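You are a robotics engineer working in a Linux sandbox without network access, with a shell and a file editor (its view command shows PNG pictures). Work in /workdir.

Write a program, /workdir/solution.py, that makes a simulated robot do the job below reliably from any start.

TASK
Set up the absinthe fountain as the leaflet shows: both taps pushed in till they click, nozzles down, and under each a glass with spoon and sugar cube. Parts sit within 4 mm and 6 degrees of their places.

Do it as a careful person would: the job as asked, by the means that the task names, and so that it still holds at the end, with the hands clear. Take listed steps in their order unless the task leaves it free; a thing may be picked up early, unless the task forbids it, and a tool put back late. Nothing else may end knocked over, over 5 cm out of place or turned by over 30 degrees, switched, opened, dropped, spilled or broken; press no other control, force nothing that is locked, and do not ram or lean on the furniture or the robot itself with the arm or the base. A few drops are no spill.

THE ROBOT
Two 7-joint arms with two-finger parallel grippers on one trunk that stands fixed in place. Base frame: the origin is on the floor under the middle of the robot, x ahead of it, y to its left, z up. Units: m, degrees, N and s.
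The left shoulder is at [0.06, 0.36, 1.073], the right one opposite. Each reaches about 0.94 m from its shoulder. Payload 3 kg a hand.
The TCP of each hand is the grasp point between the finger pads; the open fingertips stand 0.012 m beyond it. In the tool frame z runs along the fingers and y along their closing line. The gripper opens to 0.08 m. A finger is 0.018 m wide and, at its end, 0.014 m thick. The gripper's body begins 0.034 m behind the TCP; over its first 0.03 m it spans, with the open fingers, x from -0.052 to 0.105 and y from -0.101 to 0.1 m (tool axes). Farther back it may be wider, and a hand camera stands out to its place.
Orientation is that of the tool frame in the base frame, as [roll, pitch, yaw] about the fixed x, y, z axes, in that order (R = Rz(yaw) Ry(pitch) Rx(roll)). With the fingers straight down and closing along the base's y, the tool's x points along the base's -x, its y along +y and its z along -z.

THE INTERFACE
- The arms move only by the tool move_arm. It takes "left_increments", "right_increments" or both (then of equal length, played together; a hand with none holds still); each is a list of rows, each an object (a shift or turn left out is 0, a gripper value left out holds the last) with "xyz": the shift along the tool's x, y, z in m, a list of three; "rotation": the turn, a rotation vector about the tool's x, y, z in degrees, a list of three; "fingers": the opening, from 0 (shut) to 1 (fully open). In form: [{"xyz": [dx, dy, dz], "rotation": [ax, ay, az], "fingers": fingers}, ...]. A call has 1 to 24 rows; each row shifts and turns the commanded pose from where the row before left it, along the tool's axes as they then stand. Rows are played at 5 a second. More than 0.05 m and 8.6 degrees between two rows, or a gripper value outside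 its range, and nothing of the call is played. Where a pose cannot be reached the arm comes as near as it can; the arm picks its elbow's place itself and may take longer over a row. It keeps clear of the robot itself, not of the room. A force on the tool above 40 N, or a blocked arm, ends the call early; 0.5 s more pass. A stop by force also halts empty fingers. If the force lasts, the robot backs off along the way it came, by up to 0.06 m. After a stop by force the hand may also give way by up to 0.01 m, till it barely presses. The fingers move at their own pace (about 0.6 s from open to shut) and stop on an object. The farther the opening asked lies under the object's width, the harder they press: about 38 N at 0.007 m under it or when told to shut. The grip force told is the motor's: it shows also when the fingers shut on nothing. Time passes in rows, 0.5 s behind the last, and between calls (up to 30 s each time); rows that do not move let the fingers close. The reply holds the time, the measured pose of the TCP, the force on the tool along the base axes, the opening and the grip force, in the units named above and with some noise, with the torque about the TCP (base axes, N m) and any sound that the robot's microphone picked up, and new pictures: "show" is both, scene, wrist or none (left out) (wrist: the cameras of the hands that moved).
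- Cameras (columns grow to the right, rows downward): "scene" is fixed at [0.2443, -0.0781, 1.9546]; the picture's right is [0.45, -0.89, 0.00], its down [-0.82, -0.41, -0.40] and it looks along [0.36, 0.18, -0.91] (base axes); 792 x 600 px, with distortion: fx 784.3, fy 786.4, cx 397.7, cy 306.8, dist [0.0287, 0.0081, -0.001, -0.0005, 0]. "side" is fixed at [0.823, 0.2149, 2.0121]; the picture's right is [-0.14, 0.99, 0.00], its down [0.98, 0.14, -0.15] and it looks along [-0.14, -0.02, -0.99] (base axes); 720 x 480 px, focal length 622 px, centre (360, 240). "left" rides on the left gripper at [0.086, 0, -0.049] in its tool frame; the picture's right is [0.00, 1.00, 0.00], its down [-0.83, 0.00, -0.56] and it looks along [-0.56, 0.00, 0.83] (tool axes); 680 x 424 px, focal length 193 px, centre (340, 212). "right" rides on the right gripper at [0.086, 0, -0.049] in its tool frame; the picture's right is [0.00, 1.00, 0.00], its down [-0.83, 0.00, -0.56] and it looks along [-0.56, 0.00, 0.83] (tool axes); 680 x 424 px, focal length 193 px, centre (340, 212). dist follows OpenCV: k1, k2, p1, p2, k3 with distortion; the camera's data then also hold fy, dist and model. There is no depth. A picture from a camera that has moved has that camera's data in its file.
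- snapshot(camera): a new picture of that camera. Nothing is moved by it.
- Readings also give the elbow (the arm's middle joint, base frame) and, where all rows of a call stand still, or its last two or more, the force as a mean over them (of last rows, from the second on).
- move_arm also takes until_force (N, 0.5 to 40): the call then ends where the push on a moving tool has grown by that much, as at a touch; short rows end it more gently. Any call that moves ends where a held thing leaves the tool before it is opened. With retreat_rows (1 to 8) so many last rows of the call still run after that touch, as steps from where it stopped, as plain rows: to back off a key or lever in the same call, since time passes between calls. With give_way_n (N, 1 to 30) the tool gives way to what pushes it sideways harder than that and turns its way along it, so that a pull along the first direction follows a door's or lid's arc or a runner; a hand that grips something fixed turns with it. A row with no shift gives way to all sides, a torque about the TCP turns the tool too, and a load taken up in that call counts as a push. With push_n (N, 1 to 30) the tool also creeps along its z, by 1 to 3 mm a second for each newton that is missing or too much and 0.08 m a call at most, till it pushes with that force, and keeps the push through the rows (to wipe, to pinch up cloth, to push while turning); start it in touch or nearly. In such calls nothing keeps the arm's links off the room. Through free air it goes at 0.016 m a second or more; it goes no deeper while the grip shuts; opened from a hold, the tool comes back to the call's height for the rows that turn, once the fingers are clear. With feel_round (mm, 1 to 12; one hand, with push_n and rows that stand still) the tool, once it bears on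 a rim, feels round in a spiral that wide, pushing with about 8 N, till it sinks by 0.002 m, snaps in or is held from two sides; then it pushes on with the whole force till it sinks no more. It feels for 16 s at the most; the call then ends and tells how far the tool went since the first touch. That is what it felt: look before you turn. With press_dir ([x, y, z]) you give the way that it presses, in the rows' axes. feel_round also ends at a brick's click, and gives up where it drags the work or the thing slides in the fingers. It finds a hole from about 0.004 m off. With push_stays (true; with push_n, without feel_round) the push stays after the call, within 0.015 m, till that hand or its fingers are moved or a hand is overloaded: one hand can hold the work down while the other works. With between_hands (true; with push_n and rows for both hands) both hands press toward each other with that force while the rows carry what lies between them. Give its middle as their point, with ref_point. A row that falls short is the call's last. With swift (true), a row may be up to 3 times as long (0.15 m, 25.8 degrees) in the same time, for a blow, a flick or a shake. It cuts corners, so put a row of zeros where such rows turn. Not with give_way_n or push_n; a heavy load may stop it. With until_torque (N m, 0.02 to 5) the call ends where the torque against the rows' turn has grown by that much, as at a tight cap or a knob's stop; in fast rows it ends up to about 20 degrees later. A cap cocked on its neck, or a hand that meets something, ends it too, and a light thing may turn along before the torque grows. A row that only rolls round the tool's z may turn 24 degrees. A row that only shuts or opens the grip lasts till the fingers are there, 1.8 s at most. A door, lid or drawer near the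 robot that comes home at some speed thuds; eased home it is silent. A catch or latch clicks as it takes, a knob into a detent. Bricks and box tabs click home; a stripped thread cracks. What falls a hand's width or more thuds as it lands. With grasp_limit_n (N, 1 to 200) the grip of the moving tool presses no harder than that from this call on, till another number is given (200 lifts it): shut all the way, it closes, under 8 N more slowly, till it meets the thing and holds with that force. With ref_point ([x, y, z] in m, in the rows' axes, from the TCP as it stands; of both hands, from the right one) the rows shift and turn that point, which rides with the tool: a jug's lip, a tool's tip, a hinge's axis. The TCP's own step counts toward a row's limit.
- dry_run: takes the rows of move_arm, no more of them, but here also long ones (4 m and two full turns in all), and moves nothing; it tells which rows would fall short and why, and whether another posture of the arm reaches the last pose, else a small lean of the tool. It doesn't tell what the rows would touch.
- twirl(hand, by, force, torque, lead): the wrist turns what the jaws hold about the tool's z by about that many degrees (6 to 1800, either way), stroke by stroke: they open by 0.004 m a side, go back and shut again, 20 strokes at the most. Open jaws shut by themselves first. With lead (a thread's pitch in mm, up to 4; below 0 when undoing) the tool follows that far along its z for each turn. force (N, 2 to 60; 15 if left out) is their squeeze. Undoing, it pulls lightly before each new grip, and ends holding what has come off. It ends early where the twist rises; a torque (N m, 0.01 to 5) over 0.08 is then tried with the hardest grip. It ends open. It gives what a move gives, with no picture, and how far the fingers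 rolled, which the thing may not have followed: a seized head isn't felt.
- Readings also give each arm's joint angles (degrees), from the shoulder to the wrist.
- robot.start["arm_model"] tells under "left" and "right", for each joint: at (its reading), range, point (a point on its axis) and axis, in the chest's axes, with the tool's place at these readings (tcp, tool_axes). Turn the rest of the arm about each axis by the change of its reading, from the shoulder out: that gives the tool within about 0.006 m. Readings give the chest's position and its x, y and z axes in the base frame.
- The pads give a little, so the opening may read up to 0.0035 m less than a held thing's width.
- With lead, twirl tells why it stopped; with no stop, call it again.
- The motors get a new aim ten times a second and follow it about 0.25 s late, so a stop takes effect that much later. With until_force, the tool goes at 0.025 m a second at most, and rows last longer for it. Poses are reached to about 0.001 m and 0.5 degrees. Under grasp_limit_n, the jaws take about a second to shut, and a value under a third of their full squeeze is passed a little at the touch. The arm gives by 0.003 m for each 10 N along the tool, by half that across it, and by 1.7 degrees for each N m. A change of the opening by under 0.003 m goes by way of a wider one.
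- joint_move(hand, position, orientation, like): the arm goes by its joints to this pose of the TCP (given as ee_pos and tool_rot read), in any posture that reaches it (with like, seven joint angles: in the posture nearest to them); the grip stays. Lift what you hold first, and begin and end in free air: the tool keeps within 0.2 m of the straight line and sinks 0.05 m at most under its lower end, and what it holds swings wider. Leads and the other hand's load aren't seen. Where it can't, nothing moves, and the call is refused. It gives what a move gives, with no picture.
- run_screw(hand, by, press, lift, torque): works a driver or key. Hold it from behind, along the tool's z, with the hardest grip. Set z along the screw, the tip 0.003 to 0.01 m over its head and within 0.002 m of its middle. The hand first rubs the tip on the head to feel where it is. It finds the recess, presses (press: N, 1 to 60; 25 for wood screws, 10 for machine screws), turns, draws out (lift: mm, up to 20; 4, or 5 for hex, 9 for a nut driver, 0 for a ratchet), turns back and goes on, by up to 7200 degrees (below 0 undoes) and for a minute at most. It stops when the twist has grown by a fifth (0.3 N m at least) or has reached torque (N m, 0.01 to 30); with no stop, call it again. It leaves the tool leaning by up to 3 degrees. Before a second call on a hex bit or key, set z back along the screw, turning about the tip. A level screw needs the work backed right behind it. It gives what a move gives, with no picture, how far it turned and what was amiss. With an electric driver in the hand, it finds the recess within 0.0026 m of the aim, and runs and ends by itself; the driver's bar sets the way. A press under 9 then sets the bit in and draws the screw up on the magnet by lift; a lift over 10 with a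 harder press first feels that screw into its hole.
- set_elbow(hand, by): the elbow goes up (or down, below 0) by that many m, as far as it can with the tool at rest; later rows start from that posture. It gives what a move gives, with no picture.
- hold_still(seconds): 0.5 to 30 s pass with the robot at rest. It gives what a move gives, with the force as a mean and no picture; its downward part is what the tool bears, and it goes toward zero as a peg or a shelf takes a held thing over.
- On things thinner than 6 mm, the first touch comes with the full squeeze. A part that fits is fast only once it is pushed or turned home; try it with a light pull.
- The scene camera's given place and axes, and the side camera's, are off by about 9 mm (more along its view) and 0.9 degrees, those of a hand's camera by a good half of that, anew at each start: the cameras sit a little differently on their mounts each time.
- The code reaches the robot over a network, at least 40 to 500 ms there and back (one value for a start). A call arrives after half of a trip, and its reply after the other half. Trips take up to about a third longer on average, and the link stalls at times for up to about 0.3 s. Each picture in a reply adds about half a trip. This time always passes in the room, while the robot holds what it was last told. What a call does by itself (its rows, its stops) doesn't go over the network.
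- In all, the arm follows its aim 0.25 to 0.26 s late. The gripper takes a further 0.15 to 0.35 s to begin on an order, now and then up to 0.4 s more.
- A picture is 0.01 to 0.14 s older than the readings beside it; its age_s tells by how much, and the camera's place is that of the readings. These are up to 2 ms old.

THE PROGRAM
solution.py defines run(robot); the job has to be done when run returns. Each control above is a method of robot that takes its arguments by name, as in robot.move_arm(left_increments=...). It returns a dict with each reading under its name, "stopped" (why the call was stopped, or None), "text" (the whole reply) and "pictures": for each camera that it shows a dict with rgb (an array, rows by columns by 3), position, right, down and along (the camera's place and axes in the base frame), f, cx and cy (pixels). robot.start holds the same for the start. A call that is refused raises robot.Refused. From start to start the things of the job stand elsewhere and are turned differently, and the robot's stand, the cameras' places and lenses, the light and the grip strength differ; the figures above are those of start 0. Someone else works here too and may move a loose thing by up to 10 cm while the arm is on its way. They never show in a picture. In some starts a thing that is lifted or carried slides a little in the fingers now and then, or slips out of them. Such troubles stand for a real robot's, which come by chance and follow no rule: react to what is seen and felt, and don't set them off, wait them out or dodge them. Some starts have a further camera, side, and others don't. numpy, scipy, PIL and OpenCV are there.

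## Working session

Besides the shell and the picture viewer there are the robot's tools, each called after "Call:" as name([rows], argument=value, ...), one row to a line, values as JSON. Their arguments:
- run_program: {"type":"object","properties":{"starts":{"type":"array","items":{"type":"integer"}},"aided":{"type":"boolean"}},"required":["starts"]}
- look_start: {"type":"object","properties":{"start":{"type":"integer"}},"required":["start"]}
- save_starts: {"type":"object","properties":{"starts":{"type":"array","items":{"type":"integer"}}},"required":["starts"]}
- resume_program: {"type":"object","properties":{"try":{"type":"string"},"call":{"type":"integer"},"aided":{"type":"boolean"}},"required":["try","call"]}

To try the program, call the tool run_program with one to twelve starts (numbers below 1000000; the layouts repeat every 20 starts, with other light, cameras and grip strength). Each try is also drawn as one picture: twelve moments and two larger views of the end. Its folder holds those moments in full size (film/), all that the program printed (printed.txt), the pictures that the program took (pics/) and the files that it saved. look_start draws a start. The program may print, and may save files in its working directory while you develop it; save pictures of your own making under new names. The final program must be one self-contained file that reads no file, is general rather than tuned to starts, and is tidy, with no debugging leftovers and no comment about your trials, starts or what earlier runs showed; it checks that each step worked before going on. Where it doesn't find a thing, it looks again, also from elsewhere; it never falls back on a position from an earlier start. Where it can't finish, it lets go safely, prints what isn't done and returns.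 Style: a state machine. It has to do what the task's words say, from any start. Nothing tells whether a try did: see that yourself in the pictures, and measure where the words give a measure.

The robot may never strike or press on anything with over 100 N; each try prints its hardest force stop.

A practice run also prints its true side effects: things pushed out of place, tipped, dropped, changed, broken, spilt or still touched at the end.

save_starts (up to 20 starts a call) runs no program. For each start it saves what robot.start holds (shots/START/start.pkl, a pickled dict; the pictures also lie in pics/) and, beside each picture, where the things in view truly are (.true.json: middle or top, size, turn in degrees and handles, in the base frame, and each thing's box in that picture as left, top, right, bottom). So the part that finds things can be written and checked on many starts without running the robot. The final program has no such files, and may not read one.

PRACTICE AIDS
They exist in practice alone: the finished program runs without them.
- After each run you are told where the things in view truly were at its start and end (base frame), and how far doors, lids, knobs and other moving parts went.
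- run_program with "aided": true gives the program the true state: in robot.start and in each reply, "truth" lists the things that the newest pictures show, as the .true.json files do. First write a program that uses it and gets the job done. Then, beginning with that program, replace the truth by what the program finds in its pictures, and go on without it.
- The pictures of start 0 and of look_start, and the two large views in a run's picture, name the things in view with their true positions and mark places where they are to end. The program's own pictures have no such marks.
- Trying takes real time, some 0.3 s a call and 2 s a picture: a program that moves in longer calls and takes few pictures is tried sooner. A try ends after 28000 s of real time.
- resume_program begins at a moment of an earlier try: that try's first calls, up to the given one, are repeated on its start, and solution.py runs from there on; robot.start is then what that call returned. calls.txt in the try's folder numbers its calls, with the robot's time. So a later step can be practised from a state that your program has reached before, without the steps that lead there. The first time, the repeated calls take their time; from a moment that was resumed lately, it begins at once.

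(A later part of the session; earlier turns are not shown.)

```bash
cd /workdir; cat src/b_parts.py; cat src/c_vision.py
```

```text
# ---------------------------------------------------------------- shapes of the parts

def lathe(profile, x=0.0, sides=40):
    """Corners of a solid turned about a vertical axis, from (radius, height) pairs."""
    angles = np.linspace(0, 2 * np.pi, sides, endpoint=False)
    return np.array([(x + r * np.cos(a), r * np.sin(a), z) for r, z in profile for a in angles])


def spindle(profile, z=0.0, sides=24):
    """The same about a level axis along x, from (radius, x) pairs."""
    return lathe(profile, sides=sides)[:, [2, 1, 0]] + (0, 0, z)


def block(layers, x=0.0, y=0.0, corner=0.0):
    """Corners of a stack of rectangles, from (half length, half width, height) layers."""
    arc = np.linspace(0, np.pi / 2, 9 if corner else 1)
    return np.array([(x + sx * (a - corner + corner * np.cos(t)), y + sy * (b - corner + corner * np.sin(t)), z)
                     for a, b, z in layers for t in arc for sx in (-1, 1) for sy in (-1, 1)])


def plate(outline, thickness):
    """Corners of a flat piece that is symmetric about the x axis."""
    return np.array([(x, side * y, z) for x, y in outline for side in (-1, 1) for z in (0, thickness)])


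class Piece:
    """A convex piece with sample points along its edges.

    Its weight says how well those edges show; with none it only hides what is behind it.
    """

    def __init__(self, corners, weight=1.0, hides=True):
        corners = np.unique(corners.round(6), axis=0) * MM
        hull = ConvexHull(corners)
        self.corners, self.hides = corners, hides
        self.planes = np.unique(hull.equations.round(6), axis=0)
        self.middle = corners.mean(0)
        self.reach = np.linalg.norm(corners - self.middle, axis=1).max()
        rows = []
        for face, k in itertools.product(range(len(hull.simplices)), range(3)):
            other = hull.neighbors[face, k]
            normals = hull.equations[[face, other], :3]
            if other < face or normals[0] @ normals[1] > 0.9999 or not weight:
                continue
            start, end = corners[np.delete(hull.simplices[face], k)]
            length = np.linalg.norm(end - start)
            count = int(np.ceil(length / (1.6 * MM)))
            for share in (np.arange(count) + 0.5) / count:
                rows.append(np.r_[start + share * (end - start), (end - start) / count, normals.ravel(), weight])
        self.samples = np.array(rows).reshape(-1, 13)

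    def covers(self, points, eye, margin):
        """Which of the points lie behind this piece, grown by the margin, for an eye."""
        sight = unit(points - eye)
        near = np.linalg.norm(np.cross(sight, self.middle - eye), axis=1) < self.reach + margin
        outside = points[near] @ self.planes[:, :3].T + self.planes[:, 3] - margin
        slope = (eye - points[near]) @ self.planes[:, :3].T
        crossing = -outside / np.where(np.abs(slope) < 1e-9, 1e-9, slope)
        enter = np.where(slope < 0, crossing, 0).max(1, initial=0)
        leave = np.where(slope >= 0, crossing, 1).min(1, initial=1)
        near[near] = enter < leave
        return near


def hoop(radius, z, x=0.0, weight=1.0):
    """Edge samples of a level circle that shows from every side."""
    count = int(2 * np.pi * radius / 1.6)
    points = lathe([(radius, z)], x, count) * MM
    steps = (np.roll(points, -1, 0) - np.roll(points, 1, 0)) / 2
    return np.c_[points, steps, np.tile((0, 0, 1, 0, 0, -1, weight), (count, 1))]


@dataclass
class Kind:
    """What all parts of one kind share.

    period:  the turn after which it looks the same (0 for a round part)
    stands:  the height of its origin over the table as it is laid out
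    level:   the height of the level edges by which it is searched for
    marks:   (tint, point) pairs that also help the search
    bulk:    (x, half length, half width, corner radius, bottom, top) prisms to keep clear of
    """
    name: str
    pieces: list
    period: float
    level: float
    bulk: list
    hoops: list = field(default_factory=list)
    marks: list = field(default_factory=list)
    stands: float = 0.0

    def __post_init__(self):
        self.samples = np.vstack([piece.samples for piece in self.pieces] + self.hoops)
        self.corners = np.vstack([piece.corners for piece in self.pieces])
        self.middle = (self.corners.min(0) + self.corners.max(0)) / 2
        self.reach = np.linalg.norm(self.corners - self.middle, axis=1).max()

    def covers(self, points, eye, margin):
        hidden = np.zeros(len(points), bool)
        for piece in self.pieces:
            if piece.hides:
                hidden[~hidden] = piece.covers(points[~hidden], eye, margin)
        return hidden

    def outline(self, eye):
        """Points, steps along the edge and weights of the edges that an eye sees."""
        points, first, second = self.samples[:, :3], self.samples[:, 6:9], self.samples[:, 9:12]
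        faces_first = np.einsum("ij,ij->i", eye - points, first) > 0
        faces_second = np.einsum("ij,ij->i", eye - points, second) > 0
        rim = faces_first != faces_second
        crease = faces_first & faces_second & (np.einsum("ij,ij->i", first, second) < 0.65)
        shown = np.flatnonzero(rim | crease)
        shown = shown[~self.covers(points[shown], eye, -0.3 * MM)]
        return points[shown], self.samples[shown, 3:6], self.samples[shown, 12] * np.where(rim[shown], 1, 0.5)


def column(radius, bottom, top, x=0.0):
    return x, radius, radius, radius, bottom, top


RING = 98.0         # from the middle of the base to a glass, and to the nozzle above it
SOCKET_HEIGHT = 57.0
SOCKET_MOUTH = 66.0

BASE = Kind(
    "base",
    [Piece(block([(145, 65, 0), (145, 65, 16)], corner=40), 0.4),
     Piece(block([(11.5, 7, 16), (11.5, 7, 35), (9, 4.5, 40)]))],
    period=180, level=16, bulk=[(0, 145, 65, 40, 0, 18), (0, 12, 7, 0, 16, 40)],
    hoops=[hoop(radius, 18, x) for radius in (30.5, 34) for x in (-RING, RING)],
    marks=[("green", (x, y, 16)) for x in (-120, -45, 45, 120) for y in (-45, 45)])
STEM = Kind(
    "stem",
    [Piece(lathe([(27, 0), (18, 28), (9, 37)])), Piece(lathe([(9, 37), (8.5, 111)])),
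     Piece(lathe([(9, 70), (12, 77), (9, 84)])), Piece(lathe([(8.5, 111), (20, 122), (20, 125)])),
     Piece(block([(11, 6.5, 125), (11, 6.5, 142), (9.5, 5, 145)]), 2)],
    period=180, level=125,
    bulk=[column(27, 0, 35), column(12, 35, 112), column(20, 112, 125), (0, 11, 7, 0, 125, 145)],
    marks=[("brass", (0, 0, 137))])
GLOBE = Kind(
    "globe",
    [Piece(lathe([(26, 0), (21, 24)]), 0.5),
     Piece(lathe([(21, 24), (44, 37), (50, 46), (50, 90), (44, 104), (27, 123)]), 0.4, hides=False),
     Piece(lathe([(29, 125), (29, 135)]))]
    + [Piece(spindle([(9, side * 50), (9, side * SOCKET_MOUTH)], SOCKET_HEIGHT), 2) for side in (-1, 1)],
    period=180, level=135,
    bulk=[column(26, 0, 26), column(42, 26, 36), column(50, 36, 102), column(41, 102, 115), column(30, 115, 135),
          (0, SOCKET_MOUTH, 9, 0, 48, 66)],
    marks=[("brass", (side * 58, 0, SOCKET_HEIGHT)) for side in (-1, 1)])
BASKET = Kind(
    "basket",
    [Piece(lathe([(19, 0), (24, 7), (24, 65)])), Piece(lathe([(28.5, 65), (28.5, 77)]))],
    period=0, level=77, bulk=[column(24, 0, 65), column(29, 65, 77)], hoops=[hoop(22.5, 77)],
    marks=[("pale", (x, y, 40)) for x, y in ((-12, 0), (12, 0), (0, -12), (0, 12))])
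LID = Kind(
    "lid",
    [Piece(lathe([(20, 0), (21, 7)]), 0.5), Piece(lathe([(30, 7), (30, 10), (18, 16), (4, 19)])),
     Piece(lathe([(4, 19), (4, 26)])), Piece(lathe([(5, 26), (8.5, 29), (8.5, 38), (4.5, 43)]), 2)],
    period=0, level=10, bulk=[column(21, 0, 7), column(30, 7, 14), column(18, 14, 19), column(9, 19, 43)],
    marks=[("brass", (0, 0, 34))])
GLASS = Kind(
    "glass",
    [Piece(lathe([(27, 0), (27, 3)]), hides=False), Piece(lathe([(15, 50), (28.5, 94)]), 0.4),
     Piece(lathe([(12, 24), (19, 30), (19, 42), (15, 50)]), 0.2),
     Piece(lathe([(30, 95), (30, 99)]), hides=False)],
    period=0, level=99,
    bulk=[column(27, 0, 5), column(20, 5, 62), column(25, 62, 80), column(30, 80, 99)], hoops=[hoop(27, 99)],
    marks=[("green", point) for point in lathe([(28.5, 97)], sides=16)])
SPOON = Kind(
    "spoon",
    [Piece(plate([(44, 0), (26, 12.5), (6, 17.5), (-20, 17), (-42, 4)], 2)),
     Piece(plate([(-30, 4), (-99, 5), (-104, 0)], 2))],
    period=360, level=2, stands=17, bulk=[(0, 44, 18, 17, 0, 2), (-72, 32, 5, 0, 0, 2)],
    marks=[("pale", (x, 0, 2)) for x in (-80, -55, -23, -3, 17)])
CUBE = Kind(
    "cube", [Piece(block([(8, 8, 0), (8, 8, 16)]))],
    period=90, level=16, bulk=[(0, 8, 8, 0, 0, 16)], marks=[("pale", (0, 0, 12))])
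TAP = Kind(
    "tap",
    [Piece(lathe([(7.5, -10), (7.5, 9), (6, 11)], sides=24)),
     Piece(block([(3, 5, 11), (3, 12, 20), (3, 12, 29)]), 1.5),
     Piece(spindle([(8.1, 7), (8.1, 31.5)], sides=6)),
     Piece(spindle([(4.6, 31.5), (4.6, 40.5), (3, 43.5)])),
     Piece(lathe([(4, -30), (4, -10)], sides=24))],
    period=360, level=4, stands=36,
    bulk=[column(8, -10, 11), (0, 3, 12, 0, 11, 29), (19, 12.5, 7, 0, -8, 8), (37, 6.5, 5, 0, -5, 5),
          column(4, -30, -10)],
    marks=[("brass", (x, 0, 0)) for x in (0, 12, 24, 36)])
TAP_BLOCK = Kind(
    "tap block", [Piece(block([(85, 32, 0), (85, 32, 26)]))],
    period=180, level=26, bulk=[(0, 85, 32, 0, 0, 26)],
    marks=[("wood", (x, y, 26)) for x in (-75, -20, 20, 75) for y in (-22, 22)])
SPOON_REST = Kind(
    "spoon rest",
    [Piece(block([(55, 40, 0), (55, 40, 4)]))] + [Piece(block([(55, 4, 4), (55, 4, 17)], y=y)) for y in (-34, 34)],
    period=180, level=17, bulk=[(0, 55, 40, 0, 0, 17)],
    marks=[("wood", (x, y, 10)) for x in (-8, 8) for y in (-34, -15, 15, 34)])
DISH = Kind(
    "dish", [Piece(block([(62.5, 32.5, 0), (62.5, 32.5, 9)], corner=10), hides=False)],
    period=180, level=9, bulk=[(0, 63, 33, 10, 0, 9)],
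    marks=[("dark", (x, y, 5)) for x in (-45, 0, 45) for y in (-18, 18)])

FINGER = Kind(
    "finger",
    [Piece(block([(9, 7, -9), (9, 7, 12)], y=7), 0),
     Piece(np.vstack([block([(9, 6, -5)], y=9), block([(11, 9, -34)], y=18)]), 0)],
    period=360, level=0, bulk=[])


@dataclass(eq=False)
class Part:
    kind: Kind
    frame: np.ndarray
    placed: bool = False

    @property
    def position(self):
        return self.frame[:3, 3]


# ---------------------------------------------------------------- seeing

CAMERA_MOUNT = np.array([[0, -0.8272, -0.5619, 0.0861],
                         [1, 0, 0, 0],
                         [0, -0.5619, 0.8272, -0.0495],
                         [0, 0, 0, 1]])
CAMERA_MOUNT[:3, :3] = Rotation.from_matrix(CAMERA_MOUNT[:3, :3]).as_matrix()


def sample(image, pixels):
    """Bilinear samples of an image at an array of (column, row) positions."""
    flat = pixels.reshape(-1, 2).astype(np.float32)
    padded = np.pad(flat, ((0, -len(flat) % 256 + 256), (0, 0))).reshape(-1, 256, 2)
    values = cv2.remap(image, padded, None, cv2.INTER_LINEAR, borderMode=cv2.BORDER_REPLICATE)
    return values.reshape(-1, *image.shape[2:])[:len(flat)].reshape(pixels.shape[:-1] + image.shape[2:])


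class View:
    """One picture of a hand camera, with the place of the camera and of the hand."""

    def __init__(self, hand, picture, opening, correction):
        self.hand, self.rgb, self.opening = hand, picture["rgb"], opening
        self.focal = picture["f"]
        self.centre = np.array([picture["cx"], picture["cy"]]) - 0.5
        self.nominal = pose(picture["position"])
        axes = np.transpose([picture["right"], picture["down"], picture["along"]])
        self.nominal[:3, :3] = Rotation.from_matrix(axes).as_matrix()
        self.tool = self.nominal @ inverse(CAMERA_MOUNT)
        self.frame = self.nominal @ correction
        self.colour = cv2.GaussianBlur(self.rgb.astype(np.float32), (0, 0), 0.6)
        shade = self.colour.mean(2, keepdims=True)
        stressed = shade + 2 * (self.colour - shade)
        light = cv2.GaussianBlur(shade, (0, 0), 5)[..., None] + 25
        self.slopes = [cv2.Sobel(stressed, cv2.CV_32F, *order, scale=0.125) / light for order in ((1, 0), (0, 1))]

    @property
    def eye(self):
        return self.frame[:3, 3]

    def project(self, points):
        """Pixels of points, and whether they lie in the picture."""
        local = (points - self.eye) @ self.frame[:3, :3]
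        pixels = self.centre + self.focal * local[..., :2] / np.maximum(local[..., 2:], 1e-3)
        limit = np.array(self.rgb.shape[1::-1]) - 4
        return pixels, (local[..., 2] > 0.01) & (pixels > 3).all(-1) & (pixels < limit).all(-1)

    def rays(self, pixels):
        local = np.c_[(pixels - self.centre) / self.focal, np.ones(len(pixels))]
        return unit(local @ self.frame[:3, :3].T)

    def fingers(self):
        return [Part(FINGER, self.tool @ upright((0, 0, 0), yaw) @ pose((0, self.opening / 2, 0))) for yaw in (0, 180)]

    def hidden(self, points, others):
        """Which points are behind other parts, the fingers or the gripper's body."""
        local = carry(inverse(self.tool), points)
        eye = carry(inverse(self.tool), self.eye)
        hidden = (local[:, 2] - eye[2]) < 0.17 * (eye[0] - local[:, 0])
        sight = unit(points - self.eye)
        for part in self.fingers() + list(others):
            middle = carry(part.frame, part.kind.middle) - self.eye
            near = ~hidden & (np.linalg.norm(np.cross(sight, middle), axis=1) < part.kind.reach + 2 * MM)
            if near.any():
                back = inverse(part.frame)
                margin = 1.2 * MM if part.kind is FINGER else 0.3 * MM
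                hidden[near] = part.kind.covers(carry(back, points[near]), carry(back, self.eye), margin)
        return hidden

    def edge_strength(self, pixels, normals):
        """The change of colour across an edge with these normals, less that along it."""
        gx, gy = (sample(slope, pixels) for slope in self.slopes)
        nx, ny = normals[..., :1], normals[..., 1:]
        across = np.sqrt(((gx * nx + gy * ny) ** 2).mean(-1))
        along = np.sqrt(((gx * ny - gy * nx) ** 2).mean(-1))
        return np.maximum(across - along, 0)


class Edges:
    """The outline of a part in some views, and the edges of the pictures on both sides of it."""

    STEP = 0.5

    def __init__(self, kind, frame, views, others, span):
        self.offsets = np.arange(-span, span + self.STEP / 2, self.STEP)
        found = [self.in_view(kind, frame, view, others) for view in views]
        self.strength, self.motion, self.weights = (np.concatenate(column) for column in zip(*found))
        self.votes = self.strength / (self.strength + 0.04)

    def in_view(self, kind, frame, view, others):
        points, steps, weights = kind.outline(carry(inverse(frame), view.eye))
        points, steps = carry(frame, points), steps @ frame[:3, :3].T
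        pixels, inside = view.project(points)
        along = view.project(points + steps)[0] - pixels
        lengths = np.linalg.norm(along, axis=1)
        keep = np.flatnonzero(inside)
        stride = max(1, int(1.5 / np.median(lengths[keep]))) if len(keep) else 1
        keep = keep[::stride]
        keep = keep[~view.hidden(points[keep], others)]
        points, pixels = points[keep], pixels[keep]
        normals = unit(along[keep])[:, ::-1] * (1, -1)
        strength = view.edge_strength(pixels[:, None] + self.offsets[:, None] * normals[:, None], normals[:, None])
        depth = (points - view.eye) @ view.frame[:3, 2]
        slant = np.einsum("ij,ij->i", normals, pixels - view.centre)
        by_shift = (np.c_[view.focal * normals, -slant] / depth[:, None]) @ view.frame[:3, :3].T
        by_turn = np.radians(np.cross(points - frame[:3, 3], by_shift))
        return strength, np.c_[by_shift * MM, by_turn], weights[keep] * np.minimum(lengths[keep], 4) * stride

    def support(self, moves):
        """How well the pictures bear out the outline after each of these moves (mm, degrees)."""
        index = np.rint((moves @ self.motion.T - self.offsets[0]) / self.STEP).astype(int)
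        votes = self.votes[np.arange(len(self.votes)), np.clip(index, 0, len(self.offsets) - 1)]
        return np.where((index >= 0) & (index < len(self.offsets)), votes, self.votes.mean()) @ self.weights

    def match(self):
        """From 0 to 1: how much more edge there is on the outline than beside it."""
        on = self.votes[:, np.abs(self.offsets) <= 0.5].max(1)
        beside = self.votes[:, np.abs(self.offsets) >= 2.5].mean(1)
        return (on - beside) @ self.weights / (self.weights.sum() + 15)

    def peaks(self, expected, width):
        """The offset of the likeliest edge at each sample, and the trust in it."""
        middle = self.strength[:, 1:-1]
        tops = (middle >= self.strength[:, :-2]) & (middle > self.strength[:, 2:])
        nearness = np.exp(-0.5 * ((self.offsets[1:-1] - expected[:, None]) / width) ** 2)
        merit = tops * self.votes[:, 1:-1] * nearness
        rows, best = np.arange(len(merit)), merit.argmax(1)
        before, top, after = (self.strength[rows, best + k] for k in range(3))
        fraction = np.clip(0.5 * (before - after) / np.minimum(before - 2 * top + after, -1e-9), -0.5, 0.5)
        return self.offsets[best + 1] + self.STEP * fraction, merit[rows, best] * self.weights

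    def settle(self, freedom, start):
        """The move, as shares of the freedoms, that lays the outline on the nearest edges."""
        motion, shares = self.motion @ freedom.T, start
        for width in (1.5, 1.2, 1.0, 0.8, 0.8):
            offsets, trust = self.peaks(motion @ shares, width)
            information = motion.T @ (trust[:, None] * motion) + 2 * np.eye(len(shares))
            shares = np.linalg.solve(information, motion.T @ (trust * offsets) + 2 * start)
        return shares


def level_freedom(kind, shift, turn):
    """The moves (mm, degrees) open to a part that stands on something level."""
    return np.array([[shift, 0, 0, 0, 0, 0], [0, shift, 0, 0, 0, 0]] + [[0, 0, 0, 0, 0, turn]] * bool(kind.period))


def fit(kind, frame, views, others, freedom, steps=7):
    """Move a part within its freedoms onto the edges; gives its pose and the match."""
    def moved(frame, shares):
        move = shares @ freedom
        return nudged(frame, move[:3] * MM, move[3:])

    edges = Edges(kind, frame, views, others, 12)
    if edges.weights.sum() < 10:
        return frame, 0.0
    trials = np.array(list(itertools.product(np.linspace(-1, 1, steps), repeat=len(freedom))))
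    best = trials[np.argmax(edges.support(trials @ freedom) * (1 - 0.02 * (trials ** 2).sum(1)))]
    frame = moved(frame, best)
    for _ in range(2):
        edges = Edges(kind, frame, views, others, 5)
        if edges.weights.sum() < 10:
            return frame, 0.0
        frame = moved(frame, edges.settle(freedom, np.zeros(len(freedom))))
    return frame, Edges(kind, frame, views, others, 5).match()
```

```bash
cd /workdir; cat src/e_arm.py; cat src/f_plan.py
```

```text
# ---------------------------------------------------------------- the arms and what they must keep clear of

def balls(radius, xs, ys, zs):
    return [(x * MM, y * MM, z * MM, radius * MM) for x in xs for y in ys for z in zs]


HAND_BALLS = np.array(
    balls(9, (-12, 12), np.linspace(-90, 90, 11), (-42,)) + balls(23, (0,), np.linspace(-81, 81, 9), (-57,))
    + balls(29, (0,), np.linspace(-76, 76, 7), (-82,)) + balls(16, (-40,), (-10, 10), (-59, -78))
    + balls(22, (97,), (0,), (-66,)) + balls(12, (68,), (0,), (-78,)) + balls(12, (45,), (0,), (-88,))
    + balls(50, (0,), (0,), (-135, -175)) + balls(32, (0,), (-65, 65), (-122,)) + balls(58, (0,), (0,), (-220,)))


def hand_balls(opening):
    """Balls (x, y, z, radius) that fill a hand, in its tool frame."""
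    half = opening / MM / 2
    fingers = (balls(7, (-3, 3), (-half - 7, half + 7), (4, -4)) + balls(11, (0,), (-half - 15, half + 15), (-16, -27)))
    return np.vstack([HAND_BALLS, fingers])


def skin(kind):
    """Small balls over the surface of a part."""
    points = kind.samples[:, :3]
    _, chosen = np.unique(np.rint(points / 0.014), axis=0, return_index=True)
    return np.c_[points[chosen], np.full(len(chosen), 4 * MM)]


def posed(frames, local_balls):
    """The balls at each of an array of poses."""
    centres = np.einsum("...ij,kj->...ki", frames[..., :3, :3], local_balls[:, :3]) + frames[..., None, :3, 3]
    return np.concatenate([centres, np.broadcast_to(local_balls[:, 3:], centres.shape[:-1] + (1,))], -1)


def prism_distance(points, half_x, half_y, corner, bottom, top):
    dx, dy = np.abs(points[:, 0]) - half_x + corner, np.abs(points[:, 1]) - half_y + corner
    flat = np.hypot(np.maximum(dx, 0), np.maximum(dy, 0)) + np.minimum(np.maximum(dx, dy), 0) - corner
    dz = np.maximum(bottom - points[:, 2], points[:, 2] - top)
    return np.hypot(np.maximum(flat, 0), np.maximum(dz, 0)) + np.minimum(np.maximum(flat, dz), 0)


@dataclass
class Room:
    """The table's height and edges, the wall along its left edge, and the leaflet's pose."""
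    table: float
    front: float
    right: float
    wall: float
    leaflet: np.ndarray


class Obstacles:
    FAR = 0.03

    def __init__(self, room, parts, other_balls=()):
        self.room, self.parts, self.other_balls = room, list(parts), other_balls

    def without(self, *parts):
        return Obstacles(self.room, [part for part in self.parts if part not in parts], self.other_balls)

    def including(self, *parts):
        return Obstacles(self.room, self.parts + list(parts), self.other_balls)

    def clearance(self, all_balls):
        """The least free space round each set of balls, up to FAR."""
        points, radii = all_balls[..., :3].reshape(-1, 3), all_balls[..., 3].ravel()
        room = self.room
        free = np.minimum(np.hypot(np.maximum(room.front - points[:, 0], 0), np.maximum(points[:, 2] - room.table, 0)),
                          room.wall - 0.012 - points[:, 1])
        free = np.minimum(free, prism_distance(carry(inverse(room.leaflet), points), 0.16, 0.222, 0, -0.1, 0.008))
        for part in self.parts:
            offset = points - carry(part.frame, part.kind.middle)
            near = np.flatnonzero(np.einsum("ij,ij->i", offset, offset) < (part.kind.reach + self.FAR + radii) ** 2)
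            local = carry(inverse(part.frame), points[near]) / MM
            for x, *shape in part.kind.bulk:
                free[near] = np.minimum(free[near], prism_distance(local - (x, 0, 0), *shape) * MM)
        if len(self.other_balls):
            centres = self.other_balls[:, :3]
            near = np.flatnonzero(((points > centres.min(0) - 0.2) & (points < centres.max(0) + 0.2)).all(1))
            for *centre, radius in self.other_balls:
                free[near] = np.minimum(free[near], np.linalg.norm(points[near] - centre, axis=1) - radius - 0.01)
        return np.minimum((free - radii).reshape(all_balls.shape[:-1]).min(-1), self.FAR)


class Arm:
    """Kinematics of one arm, for many postures at once. Joint angles are in degrees."""

    ELBOW, STRAIGHTEST = 3, 36.0
    SEEDS = np.array([(-0.6 * swivel, 30, swivel, 100, 0, 50, roll)
                      for swivel in (-50, 0, 50) for roll in (-160, -45, 70)], float)

    def __init__(self, model, chest):
        self.at = np.array(model["at"])
        self.low, self.high = np.array(model["range"], float).T
        self.low[self.ELBOW] = self.STRAIGHTEST
        self.points = carry(chest, np.array(model["point"]))
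        self.axes = unit(np.array(model["axis"])) @ chest[:3, :3].T
        self.crosses = np.cross(np.eye(3), self.axes[:, None])
        self.tool = chest @ pose(model["tcp"])
        self.tool[:3, :3] = chest[:3, :3] @ Rotation.from_matrix(np.transpose(model["tool_axes"])).as_matrix()
        self.shoulder, elbow, wrist = self.points[[0, 3, 5]]
        self.span = np.linalg.norm(elbow - self.shoulder) + np.linalg.norm(wrist - elbow)
        self.wrist = carry(inverse(self.tool), wrist)

    def forward(self, joints):
        """Tool poses, and the points and axes of the joints."""
        turn, shift = np.tile(np.eye(3), (len(joints), 1, 1)), np.zeros((len(joints), 3))
        points, axes = [], []
        for point, axis, cross, angle in zip(self.points, self.axes, self.crosses, np.radians(joints - self.at).T):
            points.append(turn @ point + shift)
            axes.append(turn @ axis)
            angle = angle[:, None, None]
            turn = turn @ (np.eye(3) + np.sin(angle) * cross + (1 - np.cos(angle)) * (cross @ cross))
            shift = points[-1] - turn @ point
        tools = np.tile(np.eye(4), (len(joints), 1, 1))
        tools[:, :3, :3], tools[:, :3, 3] = turn, shift
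        return tools @ self.tool, np.stack(points, 1), np.stack(axes, 1)

    def spare_reach(self, tools):
        """How much farther the arm could stretch at these tool poses."""
        offset = tools[..., :3, 3] + self.wrist[2] * tools[..., :3, 2] - self.shoulder
        along = np.einsum("...i,...i", offset, tools[..., :3, 2])
        across = np.sqrt(np.einsum("...i,...i", offset, offset) - along ** 2)
        return self.span - np.hypot(along, across - np.hypot(*self.wrist[:2]))

    def step(self, joints, goals, damping):
        """One least-motion step toward the goals, and how far off they were."""
        tools, points, axes = self.forward(joints)
        turn = Rotation.from_matrix(goals[:, :3, :3] @ tools[:, :3, :3].transpose(0, 2, 1)).as_rotvec()
        error = np.c_[goals[:, :3, 3] - tools[:, :3, 3], 0.2 * turn]
        columns = np.concatenate([np.cross(axes, tools[:, None, :3, 3] - points), 0.2 * axes], 2)
        normal = columns.transpose(0, 2, 1) @ columns + damping * np.eye(6)
        change = np.degrees(columns @ np.linalg.solve(normal, error[..., None]))[..., 0]
        change *= 25 / np.maximum(np.abs(change).max(1, keepdims=True), 25)
        return np.clip(joints + change, self.low, self.high), np.linalg.norm(error, axis=1)

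    def postures(self, goals):
        """Several postures for each goal, and which of them reach it."""
        joints, goals = np.tile(self.SEEDS, (len(goals), 1)), np.repeat(goals, len(self.SEEDS), 0)
        for damping in [3e-3] * 10 + [3e-4] * 6 + [1e-5] * 5:
            joints, error = self.step(joints, goals, damping)
        reached = (error < 0.5 * MM) & (self.leeway(joints) > 2)
        return joints.reshape(-1, len(self.SEEDS), 7), reached.reshape(-1, len(self.SEEDS))

    def follow(self, joints, path):
        """The postures that the arm takes along a path of tool poses, and whether it gets through."""
        history, through = [], np.ones(len(joints), bool)
        for goal in path:
            before = joints
            for _ in range(3):
                joints, error = self.step(joints, np.broadcast_to(goal, (len(joints), 4, 4)), 1e-5)
            through &= (error < MM) & (np.abs(joints - before).max(1) < 16) & (self.leeway(joints) > 1)
            history.append(joints)
        return np.stack(history, 1), through

    def leeway(self, joints):
        return np.minimum(joints - self.low, self.high - joints).min(-1)

    def link_balls(self, joints):
        """Balls that fill the arm from the elbow to the wrist."""
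        _, points, axes = self.forward(joints.reshape(-1, 7))
        elbow, wrist = points[:, 3], points[:, 5]
        found = [(wrist, 0.062)] + [(elbow + share * (wrist - elbow), 0.075) for share in (0.25, 0.5)]
        for side in (-1, 1):
            found += [(elbow + side * 0.05 * axes[:, 3], 0.075), (wrist + side * 0.07 * axes[:, 5], 0.055),
                      (wrist + 0.25 * (elbow - wrist) + side * 0.07 * axes[:, 5], 0.055)]
        result = np.stack([np.c_[centres, np.full(len(centres), radius)] for centres, radius in found], 1)
        return result.reshape(joints.shape[:-1] + result.shape[1:])

    def all_balls(self, joints, local_balls):
        return np.concatenate([self.link_balls(joints), posed(self.forward(joints)[0], local_balls)], 1)

    def joint_path(self, start, goal, local_balls, obstacles):
        """Postures that lead from one to another in straight, free joint moves; None if none is found."""
        def clearance(joints):
            return obstacles.clearance(self.all_balls(joints, local_balls))

        ends = np.array([start, goal])
        at_ends = clearance(ends)

        def free(first, second):
            line = np.linspace(first, second, int(np.abs(second - first).max() / 1.5) + 2)
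            from_ends = np.abs(line[:, None] - ends).max(2)
            wanted = np.minimum((at_ends - 2 * MM + 0.8 * MM * from_ends).min(1), 0.022)
            return (clearance(line) >= wanted).all()

        if free(start, goal):
            return [goal]
        random = np.random.default_rng(0)
        trees = [[[start]], [[goal]]]
        for attempt in range(400):
            grown, other = trees[attempt % 2], trees[1 - attempt % 2]
            branch = grown[random.integers(len(grown))]
            draw_back = random.random() * np.array([0, -35, 0, 10, 0, 0, 0])
            node = np.clip(branch[-1] + draw_back + random.normal(0, 12, 7), self.low + 4, self.high - 4)
            if not free(branch[-1], node):
                continue
            grown.append(branch + [node])
            nearest = min(other, key=lambda chain: np.abs(chain[-1] - node).sum())
            if free(node, nearest[-1]):
                chain = (grown[-1] + nearest[::-1])[::1 - 2 * (attempt % 2)]
                path, index = [], 0
                while index < len(chain) - 1:
                    index = next((k for k in range(len(chain) - 1, index + 1, -1) if free(chain[index], chain[k])),
                                 index + 1)
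                    path.append(chain[index])
                return path
        return None


def dense(waypoints, stride=0.025, turn=7.0):
    """Poses along straight lines through the waypoints."""
    path = [waypoints[0]]
    for first, second in zip(waypoints, waypoints[1:]):
        distance, angle = gap(first, second)
        path += between(first, second, int(np.ceil(max(distance / stride, angle / turn) - 1e-6)))


# ---------------------------------------------------------------- planning a move of one part

@dataclass
class Grasp:
    """The tool's pose in the part's frame, the part's width there, and how little it is liked."""
    frame: np.ndarray
    width: float
    cost: float

    @property
    def opening(self):
        return min(self.width + 0.018, 0.08)

    @property
    def release(self):
        return self.width + 0.010


def grasps_at(x, tips, width, azimuths, leans, liked_lean=0, cost=0.0):
    """Grasps whose finger tips reach down to a height; sizes in mm."""
    found = []
    for azimuth, lean, flipped in itertools.product(azimuths, leans, (False, True)):
        z = tips + 12 * np.cos(np.radians(lean)) + 9 * np.sin(np.radians(lean))
        found.append(Grasp(tool_pose(np.array([x, 0, z]) * MM, azimuth, lean, flipped), width * MM,
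                           cost + abs(lean - liked_lean) / 40 + 0.1 * flipped))
    return found


AROUND, LEANS = range(0, 360, 15), (0, 12, 24, 36, 48)
GRASPS = {
    "stem": grasps_at(0, 126.5, 13, (90, 270), LEANS) + grasps_at(0, 126.5, 22, (0, 180), LEANS, cost=0.2)
    + grasps_at(0, 113, 40, AROUND, LEANS, cost=1.2),
    "globe": grasps_at(0, 119, 58, AROUND, LEANS),
    "basket": grasps_at(0, 66, 57, AROUND, LEANS),
    "lid": grasps_at(0, 22, 17, AROUND, LEANS),
    "glass": grasps_at(0, 85, 60, AROUND, LEANS + (60,)),
    "spoon": [grasp for x in (-74, -86) for grasp in grasps_at(x, -8, 10, (0,), (0, 10, 20, 30, 40), cost=-x / 50)],
    "cube": grasps_at(0, 2.5, 16, range(0, 360, 90), LEANS + (60,)),
    "tap": grasps_at(16, -8.5, 14, (0,), (10, 14, 18, 24, 30, 36, 44), liked_lean=24),
}


@dataclass
class Goal:
    """Where a part is to go, and the shift from there at which it hovers clear before going in."""
    frame: np.ndarray
    hover: np.ndarray
    any_turn: bool = False

    def turns(self, kind):
        return range(0, 360, 15 if self.any_turn or not kind.period else kind.period)


@dataclass
class Route:
    """A way through the air: how far to lift, where to pass, and the shift from which to come in."""
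    lift: float
    detour: float
    entry: np.ndarray

    def waypoints(self, start, end):
        """Poses of the part from where it has been lifted to where it hovers."""
        lifted, entry = raised(start, self.lift), shifted(end, self.entry)
        above = raised(entry, max(lifted[2, 3] - entry[2, 3], 0))
        if not self.detour:
            return [lifted, above, entry, end]
        passing = between(lifted, above, 3)[:2]
        for frame in passing:
            frame[0, 3] = min(frame[0, 3], self.detour)
        return [lifted, *passing, above, entry, end]


@dataclass
class Plan:
    hand: str
    part: Part
    grasp: Grasp
    goal: Goal
    turn: float
    route: Route
    posture: np.ndarray
    cost: float

    @property
    def target(self):
        return self.goal.frame @ upright((0, 0, 0), self.turn)


LOOK_HEIGHT = 0.06      # of the tool over its grasp, for the look before gripping
FIRST_LIFT = 0.035


def way_out(tool):
    """Tool poses by which an open hand leaves a part that it has set down."""
    return [tool, tool @ pose((0, 0, -0.02)), raised(tool @ pose((0, 0, -0.045)), 0.01)]


def tightness(clearance):
    """A cost that grows as the free space runs out."""
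    return np.where(clearance < MM, np.inf, 1.5 * (1 - np.clip(clearance / 0.015, 0, 1)) ** 2)


def station_costs(arm, tools, approach, opening, obstacles):
    """The cost of each tool pose as a place to grip or let go; approach gives the poses leading there."""
    keys, first, back = np.unique(tools.round(5).reshape(len(tools), -1) + 0.0, axis=0, return_index=True,
                                  return_inverse=True)
    costs = np.full(len(keys), np.inf)
    for index, tool in enumerate(tools[first]):
        if arm.spare_reach(tool) > 4 * MM:
            path = np.array(approach(tool))
            spare = arm.spare_reach(path).min()
            if spare > 4 * MM:
                free = obstacles.clearance(posed(path, hand_balls(opening[first[index]]))).min()
                costs[index] = tightness(free) + (1 - min(spare / 0.04, 1)) ** 2
    usable = np.flatnonzero(np.isfinite(costs))
    if len(usable):
        joints, reached = arm.postures(tools[first[usable]])
        leeway = np.where(reached, arm.leeway(joints), 0).max(1)
        costs[usable] += np.where(leeway > 0, (1 - np.minimum(leeway / 25, 1)) ** 2, np.inf)
    return costs[back.ravel()]


def routes(start, end, grasp, part, obstacles):
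    """Free routes for hand and part, each with its cost, the best first."""
    load = np.vstack([posed(grasp.frame, hand_balls(grasp.width)), skin(part.kind)])
    backward = -unit((end @ grasp.frame)[:3, 2] * (1, 1, 0)) * 0.08
    entries = [np.zeros(3), backward, np.array([-0.09, 0, 0]), backward + (-0.07, 0, 0)]
    level = end[2, 3] - start[2, 3]
    lifts = sorted({FIRST_LIFT, 0.08, 0.125, 0.17, max(level, FIRST_LIFT)})
    found = []
    for detour in (0.0, min(start[0, 3], end[0, 3] - 0.19)):
        for lift, entry in itertools.product(lifts, entries):
            route = Route(lift, detour, entry)
            path = dense([raised(start, FIRST_LIFT)] + route.waypoints(start, end), 0.02, 12)
            free = obstacles.clearance(posed(path, load))
            from_ends = np.linalg.norm(path[:, None, :3, 3] - path[[0, -1], :3, 3], axis=2).min(1)
            length = np.linalg.norm(np.diff(path[:, :3, 3], axis=0), axis=1).sum()
            if free.min() > MM:
                cost = tightness(free + 0.3 * np.maximum(0.04 - from_ends, 0) - 4 * MM).max() + length + 2 * lift
                found.append((cost, route))
        if any(np.isfinite(cost) for cost, _ in found):
            break
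    return sorted((item for item in found if np.isfinite(item[0])), key=lambda item: item[0])


def tool_path(start, target, hover, grasp, route):
    """All the poses of the tool in one move of a part."""
    carried = dense([start] + route.waypoints(start, shifted(target, hover)) + [target]) @ grasp.frame
    return np.concatenate([dense([raised(carried[0], LOOK_HEIGHT), carried[0]]), carried, dense(way_out(carried[-1]))])


def plan_move(arms, part, goal, obstacles_for, avoid=()):
    """The best way found for one hand to take a part to its goal, or None."""
    grasps, turns = GRASPS[part.kind.name], goal.turns(part.kind)
    frames = np.array([grasp.frame for grasp in grasps])
    targets = np.array([goal.frame @ upright((0, 0, 0), turn) for turn in turns])
    turning = np.array([gap(part.frame, target)[1] for target in targets])
    choices = []
    for hand, arm in arms.items():
        obstacles = obstacles_for(hand).without(part)
        pick = station_costs(arm, part.frame @ frames, lambda tool: [raised(tool, z) for z in (0, 0.02, LOOK_HEIGHT)],
                             [grasp.opening for grasp in grasps], obstacles.including(part))
        usable = np.flatnonzero(np.isfinite(pick))
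        if not len(usable):
            continue
        place = station_costs(arm, (targets[None] @ frames[usable, None]).reshape(-1, 4, 4),
                              lambda tool: way_out(tool) + [shifted(tool, goal.hover)],
                              np.repeat([grasps[k].release for k in usable], len(turns)), obstacles)
        for (k, t), cost in zip(itertools.product(usable, range(len(turns))), place):
            cost += pick[k] + grasps[k].cost + turning[t] / 150 + 2 * avoid.count((hand, k))
            if np.isfinite(cost):
                choices.append((cost, hand, k, t))
    plans = []
    for cost, hand, k, t in sorted(choices)[:40]:
        if len(plans) >= 4:
            break
        arm, grasp, obstacles = arms[hand], grasps[k], obstacles_for(hand).without(part)
        joints, reached = arm.postures(raised(part.frame @ grasp.frame, LOOK_HEIGHT)[None])
        seeds = joints[reached]
        if not len(seeds):
            continue
        for route_cost, route in routes(part.frame, shifted(targets[t], goal.hover), grasp, part, obstacles)[:3]:
            history, through = arm.follow(seeds, tool_path(part.frame, targets[t], goal.hover, grasp, route))
            strain = (tightness(obstacles.clearance(arm.link_balls(history)).min(1) - 0.01)
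                      + (1 - np.minimum(arm.leeway(history).min(1) / 20, 1)) ** 2
                      + np.abs(np.diff(history, axis=1)).max((1, 2)) / 15 + np.abs(seeds[:, 2]) / 200)
            strain[~through] = np.inf
            if np.isfinite(strain.min()):
                plans.append(Plan(hand, part, grasp, goal, turns[t], route, seeds[strain.argmin()],
                                  cost + route_cost + strain.min()))
                break
    return min(plans, key=lambda plan: plan.cost, default=None)
```

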